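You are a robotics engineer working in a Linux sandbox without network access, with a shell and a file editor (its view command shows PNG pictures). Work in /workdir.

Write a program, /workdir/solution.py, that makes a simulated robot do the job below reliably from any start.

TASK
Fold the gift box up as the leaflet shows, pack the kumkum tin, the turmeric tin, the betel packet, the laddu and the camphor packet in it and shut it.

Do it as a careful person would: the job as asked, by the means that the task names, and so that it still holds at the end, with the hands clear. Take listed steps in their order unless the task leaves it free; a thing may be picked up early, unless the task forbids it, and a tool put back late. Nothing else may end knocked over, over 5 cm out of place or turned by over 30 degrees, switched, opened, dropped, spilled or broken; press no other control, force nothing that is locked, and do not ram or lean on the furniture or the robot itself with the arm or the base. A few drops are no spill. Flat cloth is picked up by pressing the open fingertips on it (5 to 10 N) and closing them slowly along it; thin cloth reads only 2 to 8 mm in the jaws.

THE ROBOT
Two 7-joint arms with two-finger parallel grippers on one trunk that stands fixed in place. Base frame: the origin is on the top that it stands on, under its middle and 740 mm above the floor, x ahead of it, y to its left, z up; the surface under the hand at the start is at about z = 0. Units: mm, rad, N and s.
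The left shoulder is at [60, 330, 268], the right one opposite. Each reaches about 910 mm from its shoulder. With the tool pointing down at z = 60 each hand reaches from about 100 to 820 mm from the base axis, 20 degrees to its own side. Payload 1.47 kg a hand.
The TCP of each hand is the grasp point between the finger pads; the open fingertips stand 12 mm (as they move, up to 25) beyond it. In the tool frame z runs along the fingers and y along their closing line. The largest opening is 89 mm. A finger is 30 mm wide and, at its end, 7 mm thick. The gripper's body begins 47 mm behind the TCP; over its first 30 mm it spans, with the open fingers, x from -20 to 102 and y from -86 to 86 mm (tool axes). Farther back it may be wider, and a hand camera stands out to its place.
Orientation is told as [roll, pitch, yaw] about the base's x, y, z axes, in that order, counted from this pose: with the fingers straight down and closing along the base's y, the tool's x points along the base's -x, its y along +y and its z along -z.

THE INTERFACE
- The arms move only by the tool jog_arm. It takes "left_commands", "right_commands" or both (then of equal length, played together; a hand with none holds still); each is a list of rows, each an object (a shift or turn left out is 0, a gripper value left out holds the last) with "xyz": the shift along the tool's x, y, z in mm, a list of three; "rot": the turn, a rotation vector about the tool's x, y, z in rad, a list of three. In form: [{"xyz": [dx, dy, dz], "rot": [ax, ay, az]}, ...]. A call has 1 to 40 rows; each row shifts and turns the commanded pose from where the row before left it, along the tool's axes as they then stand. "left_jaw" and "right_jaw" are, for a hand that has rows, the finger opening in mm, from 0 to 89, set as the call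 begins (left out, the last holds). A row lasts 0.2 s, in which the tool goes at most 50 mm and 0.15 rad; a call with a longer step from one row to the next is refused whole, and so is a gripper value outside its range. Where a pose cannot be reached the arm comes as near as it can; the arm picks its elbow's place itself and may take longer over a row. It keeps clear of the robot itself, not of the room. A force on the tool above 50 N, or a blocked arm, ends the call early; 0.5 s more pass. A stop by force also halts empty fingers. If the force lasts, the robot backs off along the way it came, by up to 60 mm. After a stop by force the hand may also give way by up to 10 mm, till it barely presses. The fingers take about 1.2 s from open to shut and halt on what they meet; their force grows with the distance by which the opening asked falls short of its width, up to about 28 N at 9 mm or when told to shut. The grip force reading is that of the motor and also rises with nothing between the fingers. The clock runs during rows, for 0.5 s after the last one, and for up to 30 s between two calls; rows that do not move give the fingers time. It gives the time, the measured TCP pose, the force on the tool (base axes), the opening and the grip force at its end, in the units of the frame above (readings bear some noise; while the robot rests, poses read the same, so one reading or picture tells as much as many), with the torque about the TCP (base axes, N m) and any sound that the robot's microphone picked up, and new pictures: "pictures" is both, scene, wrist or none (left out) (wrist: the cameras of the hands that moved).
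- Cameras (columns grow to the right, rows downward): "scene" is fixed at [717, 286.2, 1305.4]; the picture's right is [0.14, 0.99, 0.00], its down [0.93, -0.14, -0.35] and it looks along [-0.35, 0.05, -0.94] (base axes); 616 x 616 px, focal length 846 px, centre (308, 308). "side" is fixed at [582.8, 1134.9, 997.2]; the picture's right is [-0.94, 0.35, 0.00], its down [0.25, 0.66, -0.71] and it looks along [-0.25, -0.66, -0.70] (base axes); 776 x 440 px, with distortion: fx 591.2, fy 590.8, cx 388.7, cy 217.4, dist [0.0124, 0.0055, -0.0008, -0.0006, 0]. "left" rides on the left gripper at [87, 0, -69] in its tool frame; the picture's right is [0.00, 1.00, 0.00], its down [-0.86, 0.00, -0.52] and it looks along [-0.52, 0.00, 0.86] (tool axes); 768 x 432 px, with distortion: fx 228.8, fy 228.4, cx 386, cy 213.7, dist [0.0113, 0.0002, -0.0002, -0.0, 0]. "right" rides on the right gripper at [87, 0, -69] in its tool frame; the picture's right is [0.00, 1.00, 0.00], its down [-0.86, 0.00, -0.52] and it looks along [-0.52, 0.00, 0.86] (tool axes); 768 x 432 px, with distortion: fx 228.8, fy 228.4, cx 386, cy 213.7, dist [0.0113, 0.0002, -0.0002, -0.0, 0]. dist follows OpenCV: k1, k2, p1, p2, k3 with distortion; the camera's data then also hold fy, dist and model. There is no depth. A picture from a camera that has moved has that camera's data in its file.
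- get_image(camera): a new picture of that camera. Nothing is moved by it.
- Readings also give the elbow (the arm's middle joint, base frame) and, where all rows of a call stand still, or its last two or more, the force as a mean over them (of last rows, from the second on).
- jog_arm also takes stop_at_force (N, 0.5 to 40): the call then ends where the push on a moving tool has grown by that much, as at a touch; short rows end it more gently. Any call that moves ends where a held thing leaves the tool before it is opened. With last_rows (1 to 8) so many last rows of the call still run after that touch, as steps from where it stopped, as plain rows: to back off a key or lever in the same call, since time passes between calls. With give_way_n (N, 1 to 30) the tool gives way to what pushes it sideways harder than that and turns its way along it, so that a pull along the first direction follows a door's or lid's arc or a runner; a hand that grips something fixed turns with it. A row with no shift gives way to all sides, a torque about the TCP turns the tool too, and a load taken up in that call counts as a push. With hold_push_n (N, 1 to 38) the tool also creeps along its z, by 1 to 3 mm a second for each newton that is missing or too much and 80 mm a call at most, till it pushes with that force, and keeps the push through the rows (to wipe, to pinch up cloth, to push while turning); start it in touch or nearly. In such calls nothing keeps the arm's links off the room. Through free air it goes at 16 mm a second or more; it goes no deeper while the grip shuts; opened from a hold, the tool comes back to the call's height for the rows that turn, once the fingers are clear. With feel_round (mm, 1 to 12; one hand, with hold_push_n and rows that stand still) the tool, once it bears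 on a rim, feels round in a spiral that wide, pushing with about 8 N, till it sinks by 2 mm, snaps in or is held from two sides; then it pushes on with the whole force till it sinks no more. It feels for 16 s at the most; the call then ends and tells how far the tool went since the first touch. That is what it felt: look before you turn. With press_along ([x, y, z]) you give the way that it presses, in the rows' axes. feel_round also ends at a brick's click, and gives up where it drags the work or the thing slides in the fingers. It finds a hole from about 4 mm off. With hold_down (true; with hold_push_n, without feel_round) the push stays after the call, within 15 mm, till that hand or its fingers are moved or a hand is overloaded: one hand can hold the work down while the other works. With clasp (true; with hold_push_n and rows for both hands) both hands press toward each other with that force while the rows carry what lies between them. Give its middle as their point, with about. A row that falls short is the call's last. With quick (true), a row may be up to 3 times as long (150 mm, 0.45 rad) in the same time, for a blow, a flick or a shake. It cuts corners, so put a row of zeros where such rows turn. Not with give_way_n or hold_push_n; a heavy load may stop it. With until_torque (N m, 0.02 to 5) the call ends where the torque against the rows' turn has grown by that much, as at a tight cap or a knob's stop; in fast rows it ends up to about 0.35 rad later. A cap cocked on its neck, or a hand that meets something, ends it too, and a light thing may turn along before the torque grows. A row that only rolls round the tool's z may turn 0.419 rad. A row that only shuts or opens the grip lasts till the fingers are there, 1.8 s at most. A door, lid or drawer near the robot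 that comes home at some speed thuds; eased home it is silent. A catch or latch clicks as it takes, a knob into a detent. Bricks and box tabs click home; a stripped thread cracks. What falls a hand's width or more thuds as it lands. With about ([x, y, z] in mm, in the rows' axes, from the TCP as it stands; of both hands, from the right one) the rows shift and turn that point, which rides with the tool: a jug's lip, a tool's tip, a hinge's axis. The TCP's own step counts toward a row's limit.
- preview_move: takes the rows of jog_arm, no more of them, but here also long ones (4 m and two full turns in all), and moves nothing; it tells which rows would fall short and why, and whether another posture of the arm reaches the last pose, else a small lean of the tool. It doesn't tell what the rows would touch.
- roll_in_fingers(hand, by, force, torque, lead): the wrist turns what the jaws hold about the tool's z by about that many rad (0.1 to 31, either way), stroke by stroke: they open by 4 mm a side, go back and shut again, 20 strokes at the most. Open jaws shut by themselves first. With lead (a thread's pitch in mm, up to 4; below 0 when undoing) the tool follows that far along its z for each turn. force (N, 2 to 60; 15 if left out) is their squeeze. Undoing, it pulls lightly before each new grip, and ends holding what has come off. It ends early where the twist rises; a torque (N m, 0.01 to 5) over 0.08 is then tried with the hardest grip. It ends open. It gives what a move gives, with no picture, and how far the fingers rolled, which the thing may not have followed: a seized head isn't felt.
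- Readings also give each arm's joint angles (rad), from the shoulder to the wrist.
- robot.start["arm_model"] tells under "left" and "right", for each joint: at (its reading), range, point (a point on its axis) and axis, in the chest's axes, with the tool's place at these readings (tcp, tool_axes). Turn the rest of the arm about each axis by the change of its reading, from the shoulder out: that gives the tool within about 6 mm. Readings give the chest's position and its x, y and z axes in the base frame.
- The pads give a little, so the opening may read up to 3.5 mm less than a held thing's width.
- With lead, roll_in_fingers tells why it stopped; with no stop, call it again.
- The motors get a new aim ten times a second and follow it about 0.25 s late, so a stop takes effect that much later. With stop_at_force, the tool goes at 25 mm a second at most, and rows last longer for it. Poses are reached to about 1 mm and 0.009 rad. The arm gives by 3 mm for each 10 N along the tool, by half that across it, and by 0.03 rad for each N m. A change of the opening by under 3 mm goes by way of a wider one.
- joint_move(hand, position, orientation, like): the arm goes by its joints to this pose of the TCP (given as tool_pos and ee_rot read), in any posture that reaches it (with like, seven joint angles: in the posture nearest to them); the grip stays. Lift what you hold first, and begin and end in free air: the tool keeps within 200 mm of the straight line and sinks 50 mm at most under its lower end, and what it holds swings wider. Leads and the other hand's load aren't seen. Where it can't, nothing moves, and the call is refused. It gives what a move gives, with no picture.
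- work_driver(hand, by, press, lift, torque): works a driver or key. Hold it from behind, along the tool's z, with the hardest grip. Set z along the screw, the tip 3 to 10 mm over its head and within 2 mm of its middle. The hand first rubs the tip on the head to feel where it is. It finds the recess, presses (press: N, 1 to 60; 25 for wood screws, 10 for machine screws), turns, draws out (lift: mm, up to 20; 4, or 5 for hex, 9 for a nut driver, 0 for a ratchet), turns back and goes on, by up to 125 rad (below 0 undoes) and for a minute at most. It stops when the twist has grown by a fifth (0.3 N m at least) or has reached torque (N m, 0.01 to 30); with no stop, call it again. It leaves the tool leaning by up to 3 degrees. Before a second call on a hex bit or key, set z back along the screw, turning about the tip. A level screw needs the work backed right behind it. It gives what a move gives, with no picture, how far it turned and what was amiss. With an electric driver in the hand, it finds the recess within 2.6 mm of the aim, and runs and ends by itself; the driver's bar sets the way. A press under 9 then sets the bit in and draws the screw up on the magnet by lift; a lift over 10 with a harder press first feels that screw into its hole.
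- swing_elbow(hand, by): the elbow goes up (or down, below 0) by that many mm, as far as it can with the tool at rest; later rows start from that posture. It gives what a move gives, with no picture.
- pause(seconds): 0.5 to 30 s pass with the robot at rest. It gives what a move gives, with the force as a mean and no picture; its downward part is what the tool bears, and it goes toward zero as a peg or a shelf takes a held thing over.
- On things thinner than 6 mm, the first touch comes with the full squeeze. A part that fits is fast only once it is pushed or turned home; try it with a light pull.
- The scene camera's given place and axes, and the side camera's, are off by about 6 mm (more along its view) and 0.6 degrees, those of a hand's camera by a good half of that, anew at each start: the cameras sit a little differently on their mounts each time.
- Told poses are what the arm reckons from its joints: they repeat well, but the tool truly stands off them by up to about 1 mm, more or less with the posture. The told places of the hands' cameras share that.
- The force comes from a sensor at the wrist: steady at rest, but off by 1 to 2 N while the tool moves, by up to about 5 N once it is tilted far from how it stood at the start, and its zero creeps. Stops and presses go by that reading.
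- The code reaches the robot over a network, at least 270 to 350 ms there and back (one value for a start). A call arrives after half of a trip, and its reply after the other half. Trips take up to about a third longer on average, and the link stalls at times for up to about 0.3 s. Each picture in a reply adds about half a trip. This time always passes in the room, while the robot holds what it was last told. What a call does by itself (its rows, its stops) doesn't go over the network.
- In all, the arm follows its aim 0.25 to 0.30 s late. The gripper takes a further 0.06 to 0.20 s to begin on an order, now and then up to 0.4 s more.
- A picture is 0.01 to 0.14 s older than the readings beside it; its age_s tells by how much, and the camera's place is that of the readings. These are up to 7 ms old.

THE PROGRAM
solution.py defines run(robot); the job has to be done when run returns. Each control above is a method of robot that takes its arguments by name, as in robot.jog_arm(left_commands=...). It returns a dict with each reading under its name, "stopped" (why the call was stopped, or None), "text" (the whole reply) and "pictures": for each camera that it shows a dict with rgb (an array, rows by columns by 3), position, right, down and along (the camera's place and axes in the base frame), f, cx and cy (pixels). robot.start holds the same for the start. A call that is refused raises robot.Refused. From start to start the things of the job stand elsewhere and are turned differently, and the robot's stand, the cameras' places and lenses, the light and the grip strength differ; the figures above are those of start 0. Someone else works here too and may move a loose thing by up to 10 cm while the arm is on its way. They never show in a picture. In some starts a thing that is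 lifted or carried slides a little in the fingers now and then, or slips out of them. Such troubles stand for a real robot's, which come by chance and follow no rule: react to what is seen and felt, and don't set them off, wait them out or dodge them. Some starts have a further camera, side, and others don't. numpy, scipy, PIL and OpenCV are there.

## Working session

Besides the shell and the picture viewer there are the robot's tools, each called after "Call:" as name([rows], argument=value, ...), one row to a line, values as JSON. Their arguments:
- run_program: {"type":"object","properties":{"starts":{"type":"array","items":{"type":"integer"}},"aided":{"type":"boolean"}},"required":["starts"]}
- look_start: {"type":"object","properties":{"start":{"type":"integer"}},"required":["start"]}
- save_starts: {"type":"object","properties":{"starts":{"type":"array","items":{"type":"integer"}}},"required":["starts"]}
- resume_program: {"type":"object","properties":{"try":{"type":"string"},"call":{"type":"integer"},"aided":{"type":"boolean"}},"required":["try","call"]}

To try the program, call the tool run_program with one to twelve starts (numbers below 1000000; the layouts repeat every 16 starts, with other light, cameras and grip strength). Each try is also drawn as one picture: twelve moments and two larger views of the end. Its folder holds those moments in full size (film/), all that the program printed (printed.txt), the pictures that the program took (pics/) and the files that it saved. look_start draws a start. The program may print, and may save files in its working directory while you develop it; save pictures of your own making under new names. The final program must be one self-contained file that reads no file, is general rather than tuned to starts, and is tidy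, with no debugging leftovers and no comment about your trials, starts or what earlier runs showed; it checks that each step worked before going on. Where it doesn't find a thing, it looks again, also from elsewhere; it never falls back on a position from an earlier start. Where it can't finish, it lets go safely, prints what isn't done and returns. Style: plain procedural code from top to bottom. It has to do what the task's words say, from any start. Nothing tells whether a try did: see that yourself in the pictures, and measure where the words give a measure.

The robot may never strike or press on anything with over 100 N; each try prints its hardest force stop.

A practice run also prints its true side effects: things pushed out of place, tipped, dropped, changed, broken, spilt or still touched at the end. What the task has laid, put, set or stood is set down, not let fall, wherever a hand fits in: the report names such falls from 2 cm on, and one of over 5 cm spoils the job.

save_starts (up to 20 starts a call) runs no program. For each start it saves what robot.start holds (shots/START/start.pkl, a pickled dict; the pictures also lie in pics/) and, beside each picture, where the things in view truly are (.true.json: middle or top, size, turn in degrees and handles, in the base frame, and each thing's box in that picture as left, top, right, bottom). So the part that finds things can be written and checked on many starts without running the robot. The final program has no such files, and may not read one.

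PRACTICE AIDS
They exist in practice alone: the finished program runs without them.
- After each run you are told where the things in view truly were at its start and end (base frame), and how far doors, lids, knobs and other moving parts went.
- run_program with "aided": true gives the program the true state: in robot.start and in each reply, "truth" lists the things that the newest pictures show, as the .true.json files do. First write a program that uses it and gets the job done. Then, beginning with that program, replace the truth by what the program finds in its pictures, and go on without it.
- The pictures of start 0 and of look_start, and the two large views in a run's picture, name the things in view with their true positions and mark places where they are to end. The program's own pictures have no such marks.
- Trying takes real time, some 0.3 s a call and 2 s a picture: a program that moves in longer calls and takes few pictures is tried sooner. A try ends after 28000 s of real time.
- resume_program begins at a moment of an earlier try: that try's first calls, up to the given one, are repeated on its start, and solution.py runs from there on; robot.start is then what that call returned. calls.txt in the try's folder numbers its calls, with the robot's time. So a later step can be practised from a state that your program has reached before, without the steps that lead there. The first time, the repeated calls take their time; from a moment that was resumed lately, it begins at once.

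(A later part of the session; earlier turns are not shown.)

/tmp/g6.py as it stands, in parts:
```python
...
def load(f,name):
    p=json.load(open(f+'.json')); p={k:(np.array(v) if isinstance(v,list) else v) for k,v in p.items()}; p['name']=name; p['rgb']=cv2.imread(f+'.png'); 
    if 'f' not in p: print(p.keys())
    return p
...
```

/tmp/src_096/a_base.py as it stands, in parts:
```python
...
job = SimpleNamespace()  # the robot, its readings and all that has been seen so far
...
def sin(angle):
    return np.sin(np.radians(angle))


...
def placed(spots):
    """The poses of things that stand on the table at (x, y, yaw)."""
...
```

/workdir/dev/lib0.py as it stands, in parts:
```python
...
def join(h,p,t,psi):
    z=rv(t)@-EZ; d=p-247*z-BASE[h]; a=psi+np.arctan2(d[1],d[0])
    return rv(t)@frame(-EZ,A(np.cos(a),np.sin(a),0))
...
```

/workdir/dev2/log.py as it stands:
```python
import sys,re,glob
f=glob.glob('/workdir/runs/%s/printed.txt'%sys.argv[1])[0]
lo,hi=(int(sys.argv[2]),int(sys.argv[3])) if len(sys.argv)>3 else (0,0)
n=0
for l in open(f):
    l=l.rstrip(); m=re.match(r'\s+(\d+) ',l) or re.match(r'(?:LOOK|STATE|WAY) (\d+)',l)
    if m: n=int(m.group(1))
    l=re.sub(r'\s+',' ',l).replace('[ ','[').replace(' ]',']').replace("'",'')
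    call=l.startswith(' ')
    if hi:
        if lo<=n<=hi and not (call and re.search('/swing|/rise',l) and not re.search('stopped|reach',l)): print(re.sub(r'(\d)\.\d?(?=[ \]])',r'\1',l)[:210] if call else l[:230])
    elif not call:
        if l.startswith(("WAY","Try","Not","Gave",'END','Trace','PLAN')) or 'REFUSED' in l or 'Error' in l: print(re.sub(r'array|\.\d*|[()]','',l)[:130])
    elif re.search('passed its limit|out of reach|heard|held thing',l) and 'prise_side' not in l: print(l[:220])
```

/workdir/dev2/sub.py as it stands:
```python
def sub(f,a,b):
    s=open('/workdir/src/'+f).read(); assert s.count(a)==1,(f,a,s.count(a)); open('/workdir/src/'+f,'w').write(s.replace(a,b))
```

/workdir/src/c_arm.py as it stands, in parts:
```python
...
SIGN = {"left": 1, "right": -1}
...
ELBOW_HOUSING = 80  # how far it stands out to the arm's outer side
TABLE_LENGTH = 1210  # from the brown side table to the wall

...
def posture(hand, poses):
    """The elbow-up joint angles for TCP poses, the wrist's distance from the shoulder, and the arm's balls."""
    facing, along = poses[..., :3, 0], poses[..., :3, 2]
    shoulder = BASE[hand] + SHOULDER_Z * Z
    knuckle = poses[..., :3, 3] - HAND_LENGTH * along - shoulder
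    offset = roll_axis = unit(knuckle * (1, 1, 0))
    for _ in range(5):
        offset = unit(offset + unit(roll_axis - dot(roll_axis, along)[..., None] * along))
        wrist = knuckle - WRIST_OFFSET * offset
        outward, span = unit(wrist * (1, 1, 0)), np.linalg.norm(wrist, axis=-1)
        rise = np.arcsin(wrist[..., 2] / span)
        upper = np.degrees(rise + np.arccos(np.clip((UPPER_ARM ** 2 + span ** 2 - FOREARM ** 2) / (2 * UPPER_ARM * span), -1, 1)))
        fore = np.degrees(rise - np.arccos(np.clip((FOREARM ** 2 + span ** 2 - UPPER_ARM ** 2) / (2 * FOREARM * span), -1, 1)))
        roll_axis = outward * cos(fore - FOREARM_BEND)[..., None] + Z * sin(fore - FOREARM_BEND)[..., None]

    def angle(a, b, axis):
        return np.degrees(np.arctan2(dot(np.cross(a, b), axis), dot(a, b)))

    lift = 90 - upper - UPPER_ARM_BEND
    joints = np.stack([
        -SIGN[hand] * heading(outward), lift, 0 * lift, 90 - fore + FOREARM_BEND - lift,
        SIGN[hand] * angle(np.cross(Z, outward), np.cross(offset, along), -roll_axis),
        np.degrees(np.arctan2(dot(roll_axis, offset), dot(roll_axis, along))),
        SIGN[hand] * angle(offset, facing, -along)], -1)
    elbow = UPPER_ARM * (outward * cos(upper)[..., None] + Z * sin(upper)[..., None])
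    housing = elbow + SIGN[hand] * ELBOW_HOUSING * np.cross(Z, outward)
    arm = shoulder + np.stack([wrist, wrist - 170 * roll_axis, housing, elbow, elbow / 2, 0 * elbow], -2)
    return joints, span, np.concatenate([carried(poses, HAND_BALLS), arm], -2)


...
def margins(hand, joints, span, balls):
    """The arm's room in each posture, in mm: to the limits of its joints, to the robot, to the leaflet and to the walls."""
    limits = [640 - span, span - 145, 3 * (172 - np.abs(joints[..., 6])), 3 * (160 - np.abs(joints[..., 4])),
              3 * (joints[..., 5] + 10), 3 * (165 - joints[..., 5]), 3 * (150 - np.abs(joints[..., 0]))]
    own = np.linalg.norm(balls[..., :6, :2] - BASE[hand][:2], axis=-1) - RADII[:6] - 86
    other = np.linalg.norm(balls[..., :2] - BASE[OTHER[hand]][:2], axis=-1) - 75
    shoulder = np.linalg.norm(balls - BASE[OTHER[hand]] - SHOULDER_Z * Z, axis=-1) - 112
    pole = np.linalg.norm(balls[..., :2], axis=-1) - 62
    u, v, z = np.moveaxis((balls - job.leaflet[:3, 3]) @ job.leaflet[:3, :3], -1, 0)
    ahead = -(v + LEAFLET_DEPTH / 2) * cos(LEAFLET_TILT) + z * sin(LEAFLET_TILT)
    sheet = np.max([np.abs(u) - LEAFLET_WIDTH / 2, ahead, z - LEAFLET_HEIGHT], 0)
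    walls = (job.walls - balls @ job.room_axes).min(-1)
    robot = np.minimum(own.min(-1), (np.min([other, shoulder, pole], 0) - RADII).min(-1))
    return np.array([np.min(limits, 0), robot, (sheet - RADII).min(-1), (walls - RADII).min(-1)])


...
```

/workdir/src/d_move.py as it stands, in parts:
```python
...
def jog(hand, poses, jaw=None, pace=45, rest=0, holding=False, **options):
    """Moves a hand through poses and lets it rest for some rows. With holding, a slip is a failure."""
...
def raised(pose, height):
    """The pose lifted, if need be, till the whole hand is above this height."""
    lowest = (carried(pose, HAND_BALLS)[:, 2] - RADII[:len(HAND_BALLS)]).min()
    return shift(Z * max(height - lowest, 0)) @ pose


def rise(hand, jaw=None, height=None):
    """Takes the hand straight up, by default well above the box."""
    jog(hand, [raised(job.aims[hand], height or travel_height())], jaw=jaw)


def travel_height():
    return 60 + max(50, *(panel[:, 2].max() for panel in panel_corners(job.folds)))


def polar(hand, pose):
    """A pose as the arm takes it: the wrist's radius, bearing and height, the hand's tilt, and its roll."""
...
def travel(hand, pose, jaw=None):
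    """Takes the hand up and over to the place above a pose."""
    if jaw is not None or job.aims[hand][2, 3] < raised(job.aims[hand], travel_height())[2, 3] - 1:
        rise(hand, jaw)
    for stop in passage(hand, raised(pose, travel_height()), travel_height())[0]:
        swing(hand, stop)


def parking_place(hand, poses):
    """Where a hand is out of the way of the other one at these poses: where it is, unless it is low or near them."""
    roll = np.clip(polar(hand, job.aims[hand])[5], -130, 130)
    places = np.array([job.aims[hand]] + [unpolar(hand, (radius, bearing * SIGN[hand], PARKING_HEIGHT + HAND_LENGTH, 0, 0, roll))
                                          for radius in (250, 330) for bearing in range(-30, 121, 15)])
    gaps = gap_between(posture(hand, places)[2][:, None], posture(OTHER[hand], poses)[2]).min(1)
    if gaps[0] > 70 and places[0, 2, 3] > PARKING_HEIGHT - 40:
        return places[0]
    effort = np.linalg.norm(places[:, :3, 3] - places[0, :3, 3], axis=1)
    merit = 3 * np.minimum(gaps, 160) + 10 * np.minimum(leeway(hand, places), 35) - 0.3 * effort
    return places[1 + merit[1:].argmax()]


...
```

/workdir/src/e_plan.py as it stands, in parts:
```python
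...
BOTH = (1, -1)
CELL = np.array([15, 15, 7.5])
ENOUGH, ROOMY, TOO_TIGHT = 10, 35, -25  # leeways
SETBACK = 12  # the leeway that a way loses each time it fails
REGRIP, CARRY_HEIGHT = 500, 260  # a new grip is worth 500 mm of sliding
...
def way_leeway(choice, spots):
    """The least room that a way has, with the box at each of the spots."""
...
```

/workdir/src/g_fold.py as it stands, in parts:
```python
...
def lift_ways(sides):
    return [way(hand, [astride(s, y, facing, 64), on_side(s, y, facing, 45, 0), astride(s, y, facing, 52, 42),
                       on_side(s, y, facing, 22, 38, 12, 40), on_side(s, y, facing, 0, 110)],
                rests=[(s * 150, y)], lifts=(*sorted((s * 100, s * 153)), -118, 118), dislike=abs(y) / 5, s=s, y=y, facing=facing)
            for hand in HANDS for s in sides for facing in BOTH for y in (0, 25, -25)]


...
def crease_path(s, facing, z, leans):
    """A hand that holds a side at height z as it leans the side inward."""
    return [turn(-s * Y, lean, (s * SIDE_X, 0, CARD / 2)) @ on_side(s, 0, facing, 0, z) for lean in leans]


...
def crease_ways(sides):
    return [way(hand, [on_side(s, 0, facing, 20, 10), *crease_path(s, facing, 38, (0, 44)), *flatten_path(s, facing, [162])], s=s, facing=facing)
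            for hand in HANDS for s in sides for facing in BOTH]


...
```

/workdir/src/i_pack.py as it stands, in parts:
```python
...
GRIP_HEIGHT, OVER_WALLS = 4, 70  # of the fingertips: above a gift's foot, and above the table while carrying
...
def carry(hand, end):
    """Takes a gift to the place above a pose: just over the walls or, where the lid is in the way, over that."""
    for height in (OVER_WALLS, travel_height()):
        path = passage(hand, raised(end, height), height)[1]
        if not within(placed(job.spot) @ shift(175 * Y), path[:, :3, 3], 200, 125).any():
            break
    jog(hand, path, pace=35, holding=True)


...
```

```bash
cd /workdir; grep "EXP" runs/108_start100/printed.txt | cut -c5-170
```

```text
r500 (0, 0, 150) joints [  4.  11. -14. 117.   3.  52. 148.] model [-10.  11.   0. 117.   0.  52. 150.] span 442 out -13
r500 (0, 0, -150) joints [ -21.   11.   11.  117.   -3.   52. -148.] model [ -10.   11.    0.  117.   -0.   52. -150.] span 443 out 10
r500 (40, 0, 0) joints [ -2.  11. -12. 114. -47.  54.  24.] model [-14.  11.   0. 114. -49.  56.  25.] span 455 out -11
r500 (40, 0, 100) joints [  6.  12. -21. 115. -45.  52. 123.] model [-14.  11.   0. 115. -49.  55. 125.] span 454 out -18
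r500 (40, 0, -100) joints [ -9.  11.  -5. 115. -49.  55. -74.] model [-14.  11.   0. 115. -49.  55. -74.] span 453 out -4
r500 (-40, 0, 0) joints [-12.  10.   4. 114.  42.  69. -18.] model [ -8.  10.   0. 114.  43.  69. -18.] span 455 out 3
r500 (30, 30, 0) joints [ -3.  10.  -8. 112. -33.  85.  10.] model [-10.  10.   0. 112. -34.  86.  10.] span 462 out -6
r500 (30, -30, 0) joints [  0.  17. -18. 113. -48.  19.  36.] model [-17.  16.   0. 112. -56.  23.  41.] span 463 out -23
r500 (-30, -30, 0) joints [-17.  14.  14. 114.  53.  35. -34.] model [ -4.  13.   0. 113.  56.  38. -36.] span 459 out 14
r400 (0, 0, 150) joints [ -1.   5.  -9. 143.   2.  32. 149.] model [-10.   5.   0. 143.   0.  32. 150.] span 326 out -4
r400 (0, 0, -150) joints [ -17.    5.    7.  143.   -1.   32. -149.] model [ -10.    5.    0.  143.   -0.   32. -150.] span 325 out 3
r400 (40, 0, 0) joints [ -5.   4. -12. 138. -61.  43.  42.] model [-17.   4.   0. 138. -61.  44.  41.] span 350 out -4
r400 (40, 0, 100) joints [  0.   4. -17. 138. -62.  43. 142.] model [-17.   4.   0. 138. -62.  44. 142.] span 350 out -7
r400 (40, 0, -100) joints [ -9.   4.  -8. 138. -62.  43. -58.] model [-17.   4.   0. 138. -62.  44. -59.] span 350 out -3
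r400 (-40, 0, 0) joints [ -9.   3.   4. 139.  50.  56. -31.] model [ -5.   3.   0. 139.  50.  56. -31.] span 346 out 1
r400 (30, 30, 0) joints [ -6.   1.  -6. 139. -37.  71.  20.] model [-12.   1.   0. 139. -37.  71.  19.] span 347 out -0
r400 (30, -30, 0) joints [  7.  13. -29. 130. -90.  11.  77.] model [-20.  11.   0. 131. -92.  18.  76.] span 386 out -28
r400 (-30, -30, 0) joints [-15.   8.  15. 135.  79.  28. -61.] model [ -1.   7.   0. 135.  80.  30. -60.] span 366 out 9
r300 (0, 0, 150) joints [-37. -28.  28. 158.  17.  49. 137.] model [-10. -25.  -0. 159.   0.  47. 150.] span 249 out -67
r300 (0, 0, -150) joints [  18.  -29.  -29.  158.  -18.   49. -136.] model [ -10.  -26.   -0.  159.   -0.   47. -150.] span 248 out 69
r300 (40, 0, 0) joints [-32. -26.  13. 156. -48.  45.  24.] model [-17. -25.  -0. 156. -53.  50.  28.] span 265 out -32
r300 (40, 0, 100) joints [-54. -32.  35. 158. -33.  38. 113.] model [-17. -25.  -0. 156. -53.  50. 128.] span 265 out -95
r300 (40, 0, -100) joints [-14. -25.  -4. 156. -55.  51. -71.] model [-18. -25.  -0. 156. -53.  49. -72.] span 264 out 9
r300 (-40, 0, 0) joints [ 10. -28. -14. 156.  39.  60. -16.] model [ -6. -27.  -0. 155.  45.  65. -21.] span 266 out 38
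r300 (30, 30, 0) joints [-21. -28.   9. 154. -32.  80.   9.] model [-11. -27.  -0. 154. -34.  83.  12.] span 275 out -23
r300 (30, -30, 0) joints [-54. -20.  29. 154. -58.   6.  44.] model [-23. -17.  -0. 152. -72.  16.  53.] span 282 out -50
r300 (-30, -30, 0) joints [ 24. -23. -21. 156.  56.  23. -36.] model [  1. -22.  -0. 154.  65.  31. -42.] span 271 out 45
```

```bash
cd /workdir; python3 dev2/log.py 105_start100 700 724 | cut -c1-170; python3 dev2/log.py 105_start105 590 600 | cut -c1-170;  python3 dev2/log.py 105_start100 326 446 | grep -v "free_hands\|travel" | cut -c1-190;  python3 dev2/log.py 105_start100 460 489 | grep LOOK | cut -c1-190
```

```text
 703 1357s l pack_gift/reach_gift tip [71 -751 85] F [-0 -0 0] w 52 g 0.0
LOOK 705 laddu [164.5 614.4 0.] score 0.94
 706 1359s l pack_gift/reach_gift tip [71 -752 54] F [-0 -0 0] w 48 g 0.1
 707 1362s l reach_gift/lower tip [71 -752 14] F [-0 -1 0] w 48 g 0.1
 708 1364s l pack_gift/take_gently tip [71 -752 13] F [-0 -1 0] w 38 g 0.1
 709 1366s l pack_gift/take_gently tip [71 -752 13] F [-0 -1 0] w 37 g 0.0
 710 1367s l pack_gift/take_gently tip [71 -752 13] F [-0 -1 0] w 37 g 0.1
 711 1369s l pack_gift/take_gently tip [71 -752 13] F [-0 -1 0] w 35 g 0.0
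 712 1371s l pack_gift/take_gently tip [71 -752 13] F [-0 -1 0] w 34 g 0.0
 713 1373s l pack_gift/take_gently tip [71 -752 13] F [-0 -1 0] w 33 g 0.0
 714 1374s l pack_gift/take_gently tip [71 -752 13] F [-0 -1 0] w 32 g 0.1
 715 1376s l pack_gift/take_gently tip [71 -752 12] F [-0 -1 0] w 30 g 0.1
 716 1378s l pack_gift/take_gently tip [71 -752 12] F [-0 -1 0] w 29 g 0.0
 717 1379s l pack_gift/take_gently tip [71 -752 12] F [-0 -1 0] w 28 g 0.1
 718 1381s l pack_gift/take_gently tip [71 -752 12] F [-0 -1 0] w 27 g 0.1
 719 1383s l pack_gift/take_gently tip [71 -752 12] F [-0 -1 0] w 25 g 0.0
 720 1384s l pack_gift/take_gently tip [71 -752 12] F [-0 -1 0] w 25 g 0.0
 721 1386s r do_steps/free_hands tip [43 265 309] F [0 -0 -0] w 60 g 0.0
 722 1387s r do_steps/free_hands tip [43 265 309] F [0 -0 -0] w 60 g 0.1
 723 1389s l do_steps/free_hands tip [71 -752 14] F [-0 -0 0] w 50 g 0.0
 724 1391s l do_steps/free_hands tip [72 -751 214] F [-0 -1 0] w 50 g 0.2
Trying again, as the left hand missed the laddu.
 590 1086s r pack_gift/take_gently tip [-103 -487 16] F [0 0 0] w 38 g 0.0
 591 1088s r pack_gift/take_gently tip [-103 -487 16] F [0 0 0] w 37 g 0.1
 592 1090s r pack_gift/take_gently tip [-103 -487 16] F [0 0 0] w 36 g 0.1
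 593 1092s r pack_gift/take_gently tip [-103 -487 15] F [0 1 0] w 36 g 0.2
 594 1094s r pack_gift/take_gently tip [-103 -487 16] F [0 0 0] w 35 g 2 stopped in row 3 (right hand): the held thing left the tool;
 595 1095s r pack_gift/take_gently tip [-103 -487 15] F [-0 0 2] w 35 g 1.9
 596 1098s r pack_gift/take_gently tip [-103 -487 15] F [0 0 0] w 35 g 2 stopped in row 3 (right hand): the held thing left the tool;
 597 1100s r pack_gift/take_gently tip [-103 -487 15] F [0 0 0] w 34 g 3.2
 598 1106s r pack_gift/carry tip [0 28 69] F [0 0 0] w 34 g 3.6
LOOK 600 [s, r] [263.7 224.9 11.9] share 0.85 hits 170 cpu 0.7 fr=91 to=78 in=101 ba=37 li=4 fl=59 s+=89 w+=94 e++=85 e+-=90 s-=93 w-=93 e-+=85 e--=90
LOOK 328 [s, r] [390.1 -241.5 53.] share 0.86 hits 87 cpu 0.3 fr=19 s+=83 e++=85 e+-=85 s-=83 e-+=85 e--=85
WAY 328 fold_front room 19 {hand: right, dislike: 0, s: -1}
 332 616s l fold_front/press_down tip [34 35 7] F [0 -0 0] w 43 g 0.1
 333 619s l press_down/touch_down tip [34 34 3] F [0 -0 0] w 43 g 0 stopped in row 7 (left hand): the force on the tool changed
 334 620s l fold_front/press_down tip [34 33 2] F [1 3 8] w 44 g 1.0
 335 622s l fold_front/press_down tip [34 32 2] F [2 5 15] w 45 g 3.2
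 336 623s l fold_front/press_down tip [33 31 2] F [4 8 25] w 47 g 6.4
 337 624s l fold_front/press_down tip [33 31 2] F [4 9 26] w 47 g 7.5
LOOK 339 [s, r] [393.6 -245.5 53.3] share 0.83 hits 87 cpu 0.5 fr=18 s+=83 e++=85 e+-=85 s-=83 e-+=85 e--=85
 340 628s r fold_front/roll_front tip [-59 -194 109] F [-0 0 -0] w 0 g 16.9
 341 630s r fold_front/roll_front tip [-60 -194 11] F [0 0 0] w 0 g 17.5
 342 632s r fold_front/roll_front tip [-60 -181 11] F [-0 0 0] w 0 g 16 stopped in row 10 (right hand): the force on the tool change
 343 637s r fold_front/roll_front tip [-58 -28 64] F [1 -1 4] w 0 g 17.2
 344 641s r fold_front/roll_front tip [-59 -41 19] F [0 3 4] w 0 g 17.2
 345 643s r fold_front/roll_front tip [-59 -30 124] F [0 0 -0] w 0 g 17.3
LOOK 347 [s, r] [394.2 -252.7 55.1] share 0.94 hits 157 cpu 0.2 fr=47 to=51 in=29 s+=83 e++=85 e+-=86 s-=82 e-+=85 e--=85
 348 646s r fold_front/squeeze_front tip [-60 -68 130] F [0 0 -0] w 72 g 0.0
 349 648s r fold_front/squeeze_front tip [-60 -68 28] F [0 0 -0] w 79 g 0.1
 350 650s r fold_front/squeeze_front tip [-60 -26 40] F [-1 -2 0] w 80 g 1.3
 351 653s r fold_front/squeeze_front tip [-59 -35 67] F [-0 -1 -0] w 80 g 1.6
 352 654s r fold_front/squeeze_front tip [-59 -41 63] F [-0 -1 -0] w 62 g 1.1
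 353 655s r fold_front/squeeze_front tip [-60 -48 56] F [-0 -1 -0] w 44 g 1.0
 354 659s r fold_front/squeeze_front tip [-59 -58 25] F [2 2 2] w 44 g 1.8
 355 661s r fold_front/squeeze_front tip [-59 -56 22] F [1 2 2] w 26 g 1.4
 356 663s r fold_front/squeeze_front tip [-59 -55 18] F [0 1 -0] w 27 g 2 stopped in row 3 (right hand): the held thing left the tool;
 357 664s r fold_front/squeeze_front tip [-59 -56 11] F [0 -0 4] w 27 g 2.8
 358 672s r fold_front/squeeze_front tip [-59 -60 11] F [-0 -0 6] w 22 g 17.3
 359 679s r fold_front/squeeze_front tip [-59 -61 10] F [0 -1 5] w 20 g 16.5
Trying again, as the inner wall does not lie against the front wall.
LOOK 366 [s, l, r] [403.2 -255.6 54.5] share 0.95 hits 254 cpu 0.8 fr=52 to=55 in=33 s+=84 e++=85 e+-=85 s-=87 e-+=85 e--=85
STATE 366 686s
PLAN lift 0 room 35 cpu 3.1 (right, side, 1, -1, 4, array([403.2, -255.6, 54.5]), array([388.2, -210.6, 69.5]))
LOOK 370 [s, r] [399.8 -255.6 54.2] share 0.90 hits 126 cpu 0.4 fr=50 to=55 in=33 s+=81 e++=85 e+-=85 s-=83 e-+=85 e--=85
 371 700s r move_box/pinch_side tip [106 -0 75] F [0 0 -0] w 42 g 0.1
 372 701s r move_box/pinch_side tip [107 -0 17] F [0 0 0] w 42 g 0.1
 373 703s r pinch_side/pinch tip [101 -0 17] F [-0 0 0] w 2 g 18.0
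 374 705s r prepare/move_box tip [127 62 17] F [0 0 0] w 2 g 18.0
 375 707s r move_box/let_go tip [101 -0 18] F [0 0 -0] w 35 g 0.1
LOOK 378 [s, r] [385.2 -210.8 69.2] share 0.89 hits 154 cpu 0.2 fr=47 to=49 in=33 s+=83 e++=85 e+-=85 s-=83 e-+=85 e--=85
LOOK 382 [s, r] [386.3 -208.9 69.2] share 0.92 hits 115 cpu 0.4 fr=45 to=49 in=33 s+=83 e++=85 e+-=85 s-=83 e-+=85 e--=85
WAY 382 fold_front room 35 {hand: right, dislike: 12, s: -1}
 386 723s l fold_front/press_down tip [34 34 8] F [0 -0 0] w 43 g 0.1
 387 726s l press_down/touch_down tip [34 34 3] F [1 -0 0] w 43 g 0 stopped in row 7 (left hand): the force on the tool changed
 388 727s l fold_front/press_down tip [34 34 3] F [2 2 9] w 44 g 1.2
 389 729s l fold_front/press_down tip [33 33 2] F [4 5 17] w 46 g 3.5
 390 730s l fold_front/press_down tip [32 32 2] F [5 7 24] w 47 g 6.5
 391 732s l fold_front/press_down tip [32 32 2] F [6 9 27] w 47 g 6.6
LOOK 393 [s, r] [387.2 -210.5 69.4] share 0.88 hits 107 cpu 0.2 fr=45 to=49 in=33 s+=83 e++=85 e+-=85 s-=83 e-+=85 e--=85
 394 734s r fold_front/squeeze_front tip [-60 -67 133] F [0 0 0] w 79 g 0.0
 395 736s r fold_front/squeeze_front tip [-60 -67 29] F [0 0 0] w 79 g 0.1
 396 738s r fold_front/squeeze_front tip [-60 -28 41] F [-2 -8 -2] w 81 g 3.4
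 397 741s r fold_front/squeeze_front tip [-60 -36 69] F [-0 -4 -0] w 80 g 3.1
 398 742s r fold_front/squeeze_front tip [-60 -43 63] F [-0 -4 -2] w 63 g 3.2
 399 743s r fold_front/squeeze_front tip [-59 -49 57] F [0 -5 -1] w 45 g 2.8
 400 747s r fold_front/squeeze_front tip [-59 -57 26] F [-1 1 2] w 44 g 1.5
 401 749s r fold_front/squeeze_front tip [-59 -57 23] F [0 -2 1] w 28 g 3.4
 402 751s r fold_front/squeeze_front tip [-59 -56 12] F [0 -3 3] w 27 g 3.4
 403 758s r fold_front/squeeze_front tip [-59 -60 11] F [0 -2 6] w 19 g 15.9
 404 765s r fold_front/squeeze_front tip [-59 -62 11] F [0 -6 3] w 14 g 17.3
Trying again, as the inner wall does not lie against the front wall.
LOOK 411 [s, l, r] [392.2 -216. 68.4] share 0.97 hits 285 cpu 1.0 fr=91 to=51 in=30 s+=83 e++=85 e+-=87 s-=85 e-+=85 e--=87
STATE 411 774s
LOOK 415 [s, r] [390.7 -214.6 68.5] share 0.92 hits 119 cpu 0.2 fr=88 to=51 in=30 s+=83 e++=85 e+-=85 s-=83 e-+=85 e--=85
WAY 415 fold_front room 20 {hand: right, dislike: 24, s: -1}
 420 791s l fold_front/press_down tip [34 35 8] F [0 -0 0] w 43 g 0.0
 421 793s l press_down/touch_down tip [34 35 3] F [0 -0 0] w 43 g 0 stopped in row 7 (left hand): the force on the tool changed
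 422 794s l fold_front/press_down tip [34 34 2] F [2 2 9] w 44 g 1.4
 423 796s l fold_front/press_down tip [33 34 2] F [4 5 18] w 46 g 3.4
 424 798s l fold_front/press_down tip [32 33 2] F [5 8 24] w 47 g 6.6
 425 799s l fold_front/press_down tip [32 33 2] F [6 9 27] w 48 g 7.0
LOOK 427 [s, r] [392.2 -216.6 68.8] share 0.92 hits 112 cpu 0.2 fr=87 to=51 in=30 s+=83 e++=85 e+-=85 s-=84 e-+=85 e--=85
 428 802s r fold_front/squeeze_front tip [-60 -67 133] F [0 0 -0] w 79 g 0.0
 429 803s r fold_front/squeeze_front tip [-59 -68 29] F [0 -0 -0] w 79 g 0.1
 430 806s r fold_front/squeeze_front tip [-60 -26 41] F [-1 -4 -2] w 80 g 2.1
 431 808s r fold_front/squeeze_front tip [-60 -35 69] F [-0 -2 0] w 80 g 2.0
 432 810s r fold_front/squeeze_front tip [-60 -42 63] F [1 -3 -1] w 62 g 1.9
 433 811s r fold_front/squeeze_front tip [-60 -48 57] F [0 -2 -1] w 44 g 1.9
 434 815s r fold_front/squeeze_front tip [-59 -58 25] F [0 0 -0] w 43 g 0.1
 435 816s r fold_front/squeeze_front tip [-60 -55 22] F [0 0 -0] w 26 g 0.0
 436 818s r fold_front/squeeze_front tip [-59 -54 9] F [-0 -1 0] w 26 g 1.4
 437 826s r fold_front/squeeze_front tip [-60 -61 9] F [-1 -5 -0] w 9 g 20.4
 438 827s l fold_front/click_front tip [35 35 26] F [-0 -1 4] w 43 g 0 stopped in row 3 (left hand): the held thing left the tool;
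 439 828s l fold_front/click_front tip [38 40 73] F [0 -0 0] w 43 g 0.0
 440 830s l fold_front/click_front tip [65 -60 80] F [0 -0 0] w 0 g 14.0
 441 831s l click_front/press_down tip [65 -59 62] F [0 -0 0] w 0 g 14.5
 442 834s l press_down/touch_down tip [65 -59 55] F [0 0 1] w 0 g 14 stopped in row 9 (left hand): the force on the tool changed
 443 836s l click_front/press_down tip [65 -60 55] F [1 1 8] w 0 g 15.4
 444 837s l click_front/press_down tip [65 -61 55] F [4 4 15] w 0 g 15.3
 445 839s l click_front/press_down tip [64 -62 55] F [6 7 23] w 0 g 15.2
 446 841s l click_front/press_down tip [64 -62 54] F [8 10 29] w 0 g 14 heard: click, click
LOOK 461 [s, r] [385.5 -218.7 67.9] share 0.94 hits 144 cpu 0.2 fr=88 to=78 in=101 s+=90 e++=85 e+-=90 s-=91 e-+=85 e--=90
LOOK 470 [s, r] [388.4 -219.7 67.4] share 0.94 hits 153 cpu 0.5 fr=92 to=78 in=101 ba=9 s+=90 e++=85 e+-=90 s-=90 e-+=85 e--=90
LOOK 477 [s, l, r] [388. -220.7 67.6] share 0.95 hits 245 cpu 0.5 fr=94 to=78 in=101 ba=9 s+=90 e++=85 e+-=90 s-=90 e-+=84 e--=89
LOOK 480 [s, r] [388.3 -219.5 67.2] share 0.94 hits 180 cpu 0.3 fr=92 to=78 in=101 ba=9 s+=90 e++=85 e+-=89 s-=91 e-+=85 e--=89
LOOK 489 [s, r] [390.6 -221.2 66.4] share 0.94 hits 165 cpu 0.7 fr=93 to=78 in=101 ba=21 s+=90 e++=85 e+-=90 s-=93 e-+=84 e--=89
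```

```bash
cd /workdir; cp -r src /tmp/src_b1; python3 - <<'E'
exec(open('dev2/sub.py').read())
sub('c_arm.py','''    housing = elbow + SIGN[hand] * ELBOW_HOUSING * np.cross(Z, outward)
    arm = shoulder + np.stack([wrist, wrist - 170 * roll_axis, housing, elbow, elbow / 2, 0 * elbow], -2)
''','''    aside = SIGN[hand] * np.cross(Z, outward)
    # During rows the elbow sways to one side to ease the wrist's rolls, most of all when it is behind the shoulder.
    sway = ((joints[..., 4] - joints[..., 6]) * sin(lift) * np.where(lift < 0, -1.1, 0.5))[..., None]
    housing, elbow = elbow + (ELBOW_HOUSING + np.maximum(sway, 0)) * aside, elbow + np.minimum(sway, 0) * aside
    arm = shoulder + np.stack([wrist, wrist - 170 * roll_axis, housing, elbow, elbow / 2, 0 * elbow], -2)
''')
sub('c_arm.py','''3 * (160 - np.abs(joints[..., 4])),
              3 * (joints[..., 5] + 10),''','''3 * (115 - np.abs(joints[..., 4])),
              3 * (joints[..., 5] - 7),''')
sub('g_fold.py','''*crease_path(s, facing, 38, (0, 44)),''','''*crease_path(s, facing, 38, (0, 22, 44)),''')
sub('d_move.py','''    roll = np.clip(polar(hand, job.aims[hand])[5], -130, 130)''','''    roll = np.clip(polar(hand, job.aims[hand])[5], -45, 45)''')
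sub('d_move.py','''    jog(hand, [raised(job.aims[hand], height or travel_height())], jaw=jaw)
''','''    pose = raised(job.aims[hand], height or travel_height())
    if jaw is not None or pose[2, 3] > job.aims[hand][2, 3] + 1:
        jog(hand, [pose], jaw=jaw)
''')
sub('d_move.py','''    if jaw is not None or job.aims[hand][2, 3] < raised(job.aims[hand], travel_height())[2, 3] - 1:
        rise(hand, jaw)
''','''    rise(hand, jaw)
''')
sub('i_pack.py','''    for height in (OVER_WALLS, travel_height()):
''','''    droop = 45 * np.linalg.norm(job.aims[hand][:2, 2] - end[:2, 2])  # a gift that is righted in the air hangs lower
    for height in (OVER_WALLS + droop, travel_height()):
''')
E
(timeout 560 python3 dev2/mock.py 0 2 4 6 8 10 12 14 > /tmp/m1.txt 2>&1 &); timeout 560 python3 dev2/mock.py 1 3 5 7 9 11 13 15 > /tmp/m2.txt 2>&1; sleep 45; cat /tmp/m1.txt /tmp/m2.txt | sed 's/ n[0-9]*>\[[^]]*\]//g' | cut -c1-520
```

```text
0 t23 calls 81 rows 464 lift:r3 move(rsi) crease:r33 lift:l23 crease:l23 ear:r53 ear:r42 move(rsi) ear:l41 move(rsi) ear:r18 move(rsi) tipf:l9 move(rsi) FRONT:r20 move(rfr) tipb:l34 WING:l25 move(rsi) WING:r13 FLAP:r14 kum:l46/36 tur:l29/30 bet:l48/60 lad:l47/71 cam:l53/93 move(rfr) SHUT:l26 press:r98
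2 t39 calls 78 rows 382 move(lfl) lift:r14 crease:r12 move(lsi) lift:r30 crease:r40 ear:r44 ear:l41 ear:r46 move(rsi) ear:r44 move(rsi) tipf:r36 FRONT:l16 tipb:r66 move(rfr) WING:l23 move(rfr) WING:l30 FLAP:l30 kum:l53/24L10 tur:l49/41 bet:l48/35L20 lad:l50/26L10 cam:l45/23 move(rfr) SHUT:r35 press:l80
4 t16 calls 111 rows 641 move(rfl) lift:r20 crease:l23 move(rsi) lift:r25 crease:r28 ear:r35 ear:r61 ear:l30 ear:r19 tipf:r38 FRONT:r16 tipb:r46 WING:r40 move(rfr) WING:l26 FLAP:l26 move(rfr) kum:l75/51 tur:l93/57 bet:l37/39 lad:l92/51 cam:l58/54 SHUT:r21 press:l43
6 t41 calls 82 rows 501 lift:l44 crease:l49 lift:l17 crease:l33 ear:l52 ear:l98 ear:l41 ear:l16 tipf:l38 CARRY(lsi) FRONT:l14 move(rfr) tipb:r39 move(rfr) WING:r40 move(rfr) WING:l32 FLAP:r25 kum:l52/18L10 tur:l74/33 bet:l56/51 lad:l62/33 cam:l71/58 move(rfr) SHUT:l22 press:r71
8 t26 calls 82 rows 463 move(rfl) lift:l17 move(lsi) crease:r19 lift:r10 crease:r22 ear:r39 ear:l39 ear:l33 move(rsi) ear:r25 tipf:l21 move(rsi) FRONT:l26 tipb:l47 move(lfr) WING:l39 move(rsi) WING:r41 FLAP:r43 kum:l47/27 tur:l57/51 bet:l50/60 lad:l51/81 cam:l35/107 move(rfr) SHUT:l38 press:r94
10 t17 calls 81 rows 399 lift:r43 crease:r31 lift:r25 move(rsi) crease:r39 ear:r106 ear:r82 ear:r66 ear:r11 tipf:r39 CARRY(rsi) FRONT:r40 tipb:r48 WING:r11 WING:l22 FLAP:l37 kum:r29/55 tur:r81/51 bet:r60/60 lad:r63/57 cam:r86/63 move(rfr) SHUT:r29 press:l70
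12 t1 calls 0 rows 0 move(rfl) STUCK no room
14 t35 calls 88 rows 515 lift:l48 crease:l34 move(rsi) lift:l34 crease:l39 ear:r39 ear:l32 ear:l15 ear:r18 move(rsi) tipf:r52 FRONT:l17 tipb:r63 move(rfr) WING:l22 move(rfr) WING:r34 FLAP:l27 kum:r57/31L20 tur:r48/25L20 bet:r57/51 lad:r55/19 cam:r51/52 move(rfr) SHUT:r36 press:l55
1 t21 calls 83 rows 455 lift:l41 crease:l30 lift:l40 crease:l30 ear:l41 ear:r56 move(rsi) ear:l42 ear:r10 move(rsi) tipf:l25 move(rsi) FRONT:l13 tipb:l40 move(lfr) WING:l34 move(lsi) WING:r28 FLAP:r28 kum:l47/91 tur:l55/71 bet:l51/60 lad:l50/78 cam:l54/39L20 move(rfr) SHUT:l37 press:r87
3 t37 calls 81 rows 422 lift:r53 move(rsi) crease:r37 lift:r27 move(rsi) crease:r35 ear:r74 ear:r76 ear:r70 ear:r29 move(rsi) tipf:r35 CARRY(rsi) FRONT:r38 tipb:r62 WING:r29 move(rfr) WING:l36 FLAP:l36 kum:r56/51 tur:r73/34 bet:r65/61 lad:r63/54 cam:r77/62 move(rsi) SHUT:l38 press:r93
5 t30 calls 88 rows 510 move(lfl) lift:l42 crease:l42 lift:r26 crease:r33 ear:r42 ear:l46 ear:r62 ear:l13 move(rsi) tipf:r48 FRONT:l15 tipb:r41 move(rfr) WING:l26 move(rfr) WING:r28 FLAP:l26 kum:r28/54 tur:r28/51 bet:r28/31L10 lad:r28/29 cam:r28/27L20 move(rfr) SHUT:r36 press:l42
7 t33 calls 84 rows 418 move(lfl) lift:l20 crease:l16 move(rsi) lift:r25 crease:r37 ear:r51 ear:l44 ear:r49 move(rsi) ear:l26 tipf:r26 move(rsi) FRONT:l16 tipb:r30 move(rsi) WING:r34 move(rfr) WING:l30 FLAP:l30 kum:r59/34L20 tur:r30/32L10 bet:r57/59 lad:r68/49 cam:r35/66 move(rfr) SHUT:r43 press:r74
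9 t35 calls 82 rows 397 lift:l38 crease:l52 lift:l17 crease:l33 ear:l67 ear:l50 ear:r32 move(rsi) ear:r34 move(rsi) tipf:l49 FRONT:r17 tipb:l33 move(rfr) WING:r21 move(rfr) WING:l32 FLAP:r24 kum:r63/28L20 tur:r58/34L30 bet:r52/50 lad:r59/36L10 cam:r49/50 move(rfr) SHUT:l37 press:r40
11 t25 calls 85 rows 451 move(rfl) lift:r17 move(rsi) crease:r24 lift:r14 crease:r21 ear:r24 ear:r44 ear:l48 move(rsi) ear:r21 move(rsi) tipf:l17 move(rsi) FRONT:r20 move(rfr) tipb:l23 CARRY(rfr) WING:r27 move(rsi) WING:l19 FLAP:l19 kum:r33/63 tur:r33/73 bet:l33/27L30 lad:l33/106 cam:l28/20L20 move(rsi) SHUT:l14 press:r27
13 t19 calls 83 rows 450 lift:l40 crease:l42 lift:l42 crease:l41 ear:l36 ear:l34 move(rsi) ear:l35 move(rsi) ear:r10 move(rsi) tipf:l27 move(rsi) FRONT:l8 tipb:l34 move(lfr) WING:l25 move(lsi) WING:r23 FLAP:r23 kum:l46/70 tur:l52/70 bet:l36/41 lad:l48/80 cam:l55/35 move(rfr) SHUT:l35 press:r83
15 t29 calls 84 rows 443 lift:r38 crease:r21 lift:r35 crease:r21 ear:r45 ear:r19 move(rsi) ear:r50 ear:l40 move(rsi) tipf:l37 FRONT:r15 move(rfr) tipb:l31 WING:r18 move(rfr) WING:r28 FLAP:r37 kum:r43/25L10 tur:r43/51 bet:r43/58 lad:r43/52 cam:r43/64 move(rfr) SHUT:l39 press:r40
```

```bash
cd /workdir; cat dev2/why.py | head -30; python3 - <<'E'
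import pickle,glob
exec(''.join(open(f).read() for f in sorted(glob.glob('/workdir/src/*.py'))))
np.set_printoptions(precision=0,suppress=True,linewidth=200)
vars(job).update(pickle.load(open('runs/105_start108/state_0.pkl','rb')))
print(job.spot)
for c in lift_ways(BOTH):
    if c.y: continue
    r=way_leeway(c,job.spot[None])[0]
    if r>-200:
        j,s,b=posture(c.hand,placed(job.spot)@c.keys[c.hand]); print(c.hand,c.s,c.facing,round(r),margins(c.hand,j,s,b).min(1),'j5',j[:,4],'j6',j[:,5],'j7',j[:,6],s)
E
python3 dev2/log.py 105_start108 | head -8 | cut -c1-170
```

```text
src=open('/workdir/dev2/mock.py').read().split('for i in map(int')
exec(src[0])
def explain(ways,spot):
    rooms=[way_leeway(c,spot[None])[0] for c in ways]; c=ways[int(np.argmax(rooms))]; B=placed(spot)
    print('  spot',spot,'best %.0f'%max(rooms),c.hand,getattr(c,'s',0),getattr(c,'sideways',''),'table %.0f'%(on_table(carried(B,c.rests))+30))
    if c.lifts:
        posts=carried(np.linalg.inv(B),POSTS)[...,:2]; print('   lifts',2*(np.linalg.norm(posts-np.clip(posts,c.lifts[::2],c.lifts[1::2]),axis=-1)-POST_RADII)+ENOUGH)
    for k in range(len(c.keys[c.hand])):
        out=[];arms=[]
        for h,keys in c.keys.items():
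            j,s,b=posture(h,B@keys[k]); arms.append(b); m=np.append(margins(h,j,s,b),above_board(b)+ENOUGH)
            if m.min()<12: out.append('%s%s span %.0f j%s'%(h[0],m,s,j))
        if len(arms)==2 and gap_between(*arms,skip=7)<12: out.append('gap %.0f'%gap_between(*arms,skip=7))
        if out: print('   key',k,*out)
def picture(name,spot):
    im=np.full((900,1000,3),255,np.uint8); P=lambda p: np.int32(np.stack([500-p[...,1]/2,600-p[...,0]/2],-1))
    for c in panel_corners(job.folds): cv2.fillPoly(im,[P(carried(placed(spot),c))],(0,200,230)); cv2.polylines(im,[P(carried(placed(spot),c))],1,(0,0,0))
    cv2.polylines(im,[P(job.board_rim)],1,(200,0,200),2); cv2.polylines(im,[P(job.leaflet_rim)],1,(0,150,0),2)
    for p,r in zip(POSTS,POST_RADII): cv2.circle(im,tuple(map(int,P(p))),int(r/2),(90,90,90),2)
    for lim,col in ((job.table,(255,0,0)),(job.walls,(0,0,255))):
        a=job.room_axes.T; q=np.array([a[i]*lim[i]+a[(i+1)%4]*lim[(i+1)%4] for i in range(4)]); cv2.polylines(im,[P(q)],1,col,1)
    cv2.imwrite(name,im[130:830,50:950])
_pm=plan_move
def plan_move(ways,later,grips,lift):
    g,route,room=_pm(ways,later,grips,lift)
    if room<ENOUGH and (g is None or True):
        print('PLAN lift',lift,'room %.0f'%room,len(ways),'ways',g and (g.hand,g.at,route[-1])); explain(ways,job.spot if g is None else route[-1]); picture('/tmp/why%d.png'%i,job.spot if g is None else route[-1])
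    return g,route,room
def seek(g): raise Stuck('enough')
exec('for i in map(int'+src[1])
[243. 400. 229.]
left 1 1 -80 [-125.  -36.  254.  442.] j5 [-3. -0. 18. 17. -0.] j6 [74. 88. 58. 65. 93.] j7 [-19. -16. -79. -78. -38.] [ 22.  20. 178. 185. 121.]
left 1 -1 -80 [-125.  -82.  294.  326.] j5 [-3. -0. 18. 17. -0.] j6 [74. 88. 58. 65. 93.] j7 [161. 164. 101. 102. 142.] [ 22.  20. 178. 185. 121.]
left -1 1 -70 [-70.  57. 257. 386.] j5 [   2.    0. -138. -134.   -0.] j6 [25. 22. 21. 19. 49.] j7 [-75. -74.  64.  58. -71.] [252. 257. 188. 178. 242.]
left -1 -1 -70 [-70.  57. 298. 386.] j5 [   2.    0. -138. -134.   -0.] j6 [25. 22. 21. 19. 49.] j7 [ 105.  106. -116. -122.  109.] [252. 257. 188. 178. 242.]
right 1 1 -80 [-97. -66. 127. 149.] j5 [-2. -0. 16. 17. -0.] j6 [ 46.  48. 112. 115.  67.] j7 [124. 123. 117. 117. 121.] [554. 550. 730. 737. 599.]
right 1 -1 -80 [-97. -71.  96. 149.] j5 [-2. -0. 16. 17. -0.] j6 [ 46.  48. 112. 115.  67.] j7 [-56. -57. -63. -63. -59.] [554. 550. 730. 737. 599.]
right -1 1 -174 [-170.  -62.  117.  149.] j5 [  1.  -0. -26. -30.  -0.] j6 [80. 78. 39. 37. 86.] j7 [113. 113. 133. 136. 114.] [806. 810. 652. 648. 777.]
right -1 -1 -174 [-170.   -8.   90.  149.] j5 [  1.  -0. -26. -30.  -0.] j6 [80. 78. 39. 37. 86.] j7 [-67. -67. -47. -44. -66.] [806. 810. 652. 648. 777.]
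WAY 12 lift_side room 35 {hand: left, dislike: 0, s: -1, y: 0, facing: 1}
PLAN lift 0 room 62 cpu 3 left, side, -1, -1, 19, [243, 391, 230], [318, 256, 103]
WAY 48 crease_side room 62 {hand: left, dislike: 0, s: -1, facing: -1}
WAY 68 lift_side room 40 {hand: left, dislike: 5, s: 1, y: -25, facing: -1}
WAY 94 crease_side room 19 {hand: left, dislike: 0, s: 1, facing: -1}
WAY 113 fold_ear room 53 {hand: left, dislike: 0, s: 1, t: -1, facing: -1}
WAY 126 fold_ear room 55 {hand: left, dislike: 0, s: -1, t: -1, facing: 1}
WAY 146 fold_ear room 65 {hand: right, dislike: 0, s: -1, t: 1, facing: 1}
```

```bash
cd /workdir; python3 - <<'E'
exec(open('dev2/sub.py').read())
sub('c_arm.py','''    limits = [640 - span, span - 145, 3 * (172 - np.abs(joints[..., 6])), 3 * (115 - np.abs(joints[..., 4])),
              3 * (joints[..., 5] - 7), 3 * (165 - joints[..., 5]), 3 * (150 - np.abs(joints[..., 0]))]
''','''    limits = [640 - span, span - 145, 3 * (172 - np.abs(joints[..., 6])), 3 * (160 - np.abs(joints[..., 4])),
              3 * (165 - joints[..., 5]), 3 * (150 - np.abs(joints[..., 0])),
              np.maximum(3 * np.minimum(115 - np.abs(joints[..., 4]), joints[..., 5] - 7), ENOUGH + 1)]
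''')
sub('c_arm.py','''    # During rows the elbow sways to one side to ease the wrist's rolls, most of all when it is behind the shoulder.
    sway = ((joints[..., 4] - joints[..., 6]) * sin(lift) * np.where(lift < 0, -1.1, 0.5))[..., None]
''','''    # During rows the elbow sways aside to ease the wrist: most when it is behind the shoulder or the forearm is rolled far.
    forearm_roll, hand_roll, lift = joints[..., 4:5], joints[..., 6:], joints[..., 1:2]
    sway = (forearm_roll - hand_roll) * sin(lift) * np.where(lift < 0, -1.1, 0.5)
    sway += np.interp(forearm_roll, (-120, -70, 70, 120), (-110, 0, 0, 110))
''')
sub('e_plan.py','''ENOUGH, ROOMY, TOO_TIGHT = 10, 35, -25  # leeways
''','')
sub('c_arm.py','''TABLE_LENGTH = 1210''','''ENOUGH, ROOMY, TOO_TIGHT = 10, 35, -25  # leeways
TABLE_LENGTH = 1210''')
E
python3 dev2/log.py 105_start103 | head -6 | cut -c1-170; grep LOOK runs/105_start103/printed.txt | sed -n 7,10p | cut -c1-120
python3 - <<'E'
import pickle,glob
exec(''.join(open(f).read() for f in sorted(glob.glob('/workdir/src/*.py'))))
np.set_printoptions(precision=0,suppress=True,linewidth=200)
vars(job).update(pickle.load(open('runs/105_start103/state_70.pkl','rb')))
for sp in ((157,-78,268),):
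  for c in crease_ways([-1]):
    r=way_leeway(c,np.array([sp],float))[0]
    j,s,b=posture(c.hand,placed(sp)@c.keys[c.hand]); print(c.hand,c.s,c.facing,round(r),margins(c.hand,j,s,b).min(1),'j5',j[:,4],'j6',j[:,5],'j7',j[:,6],s)
E
```

```text
PLAN lift 0 room 26 cpu 0 left, floor, 0, 0, 3, [127, -65, 266], [157, -50, 266]
WAY 29 lift_side room 26 {hand: right, dislike: 0, s: -1, y: 0, facing: 1}
WAY 54 crease_side room 30 {hand: right, dislike: 0, s: -1, facing: 1}
Trying again, as the right hand stopped short: stopped in row 6 right hand: the arm was blocked arm near the robots body; the comm
WAY 73 crease_side room 18 {hand: right, dislike: 12, s: -1, facing: 1}
PLAN lift 0 room 22 cpu 3 right, side, -1, 1, 13, [157, -101, 265], [262, -86, 182]
LOOK 39 ['s', 'r'] [152.1 -65.7 267.1]  share 0.84 hits 112 cpu 0.9 s-=16
LOOK 50 ['s', 'r'] [151.9 -69.2 267.7]  share 0.93 hits 140 cpu 0.6 s-=46
LOOK 54 ['s', 'r'] [151.8 -69.1 267.6]  share 0.93 hits 130 cpu 0.3 s-=46
LOOK 70 ['s', 'l', 'r'] [151.5 -89.6 267.4]  share 0.88 hits 174 cpu 1.9 s+=5 s-=69
left -1 1 4 [ 49.   4. 195. 196.] j5 [-0.  0. -7. -9. -8.] j6 [23. 30. 57. 82. 82.] j7 [69. 70. 79. 82. 82.] [228. 250. 365. 472. 488.]
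left -1 -1 -7 [ 49.  -7. 239. 190.] j5 [-0.  0. -7. -9. -8.] j6 [23. 30. 57. 82. 82.] j7 [-111. -110. -101.  -98.  -98.] [228. 250. 365. 472. 488.]
right -1 1 11 [ 11.  34. 195. 347.] j5 [ -0.  -0.  52. 144. 145.] j6 [27. 31.  2. 27. 31.] j7 [ 77.  76.  32. -69. -73.] [311. 295. 205. 200. 188.]
right -1 -1 -60 [ 11.  -7. 239. 362.] j5 [ -0.  -0.  52. 144. 145.] j6 [27. 31.  2. 27. 31.] j7 [-103. -104. -148.  111.  107.] [311. 295. 205. 200. 188.]
```

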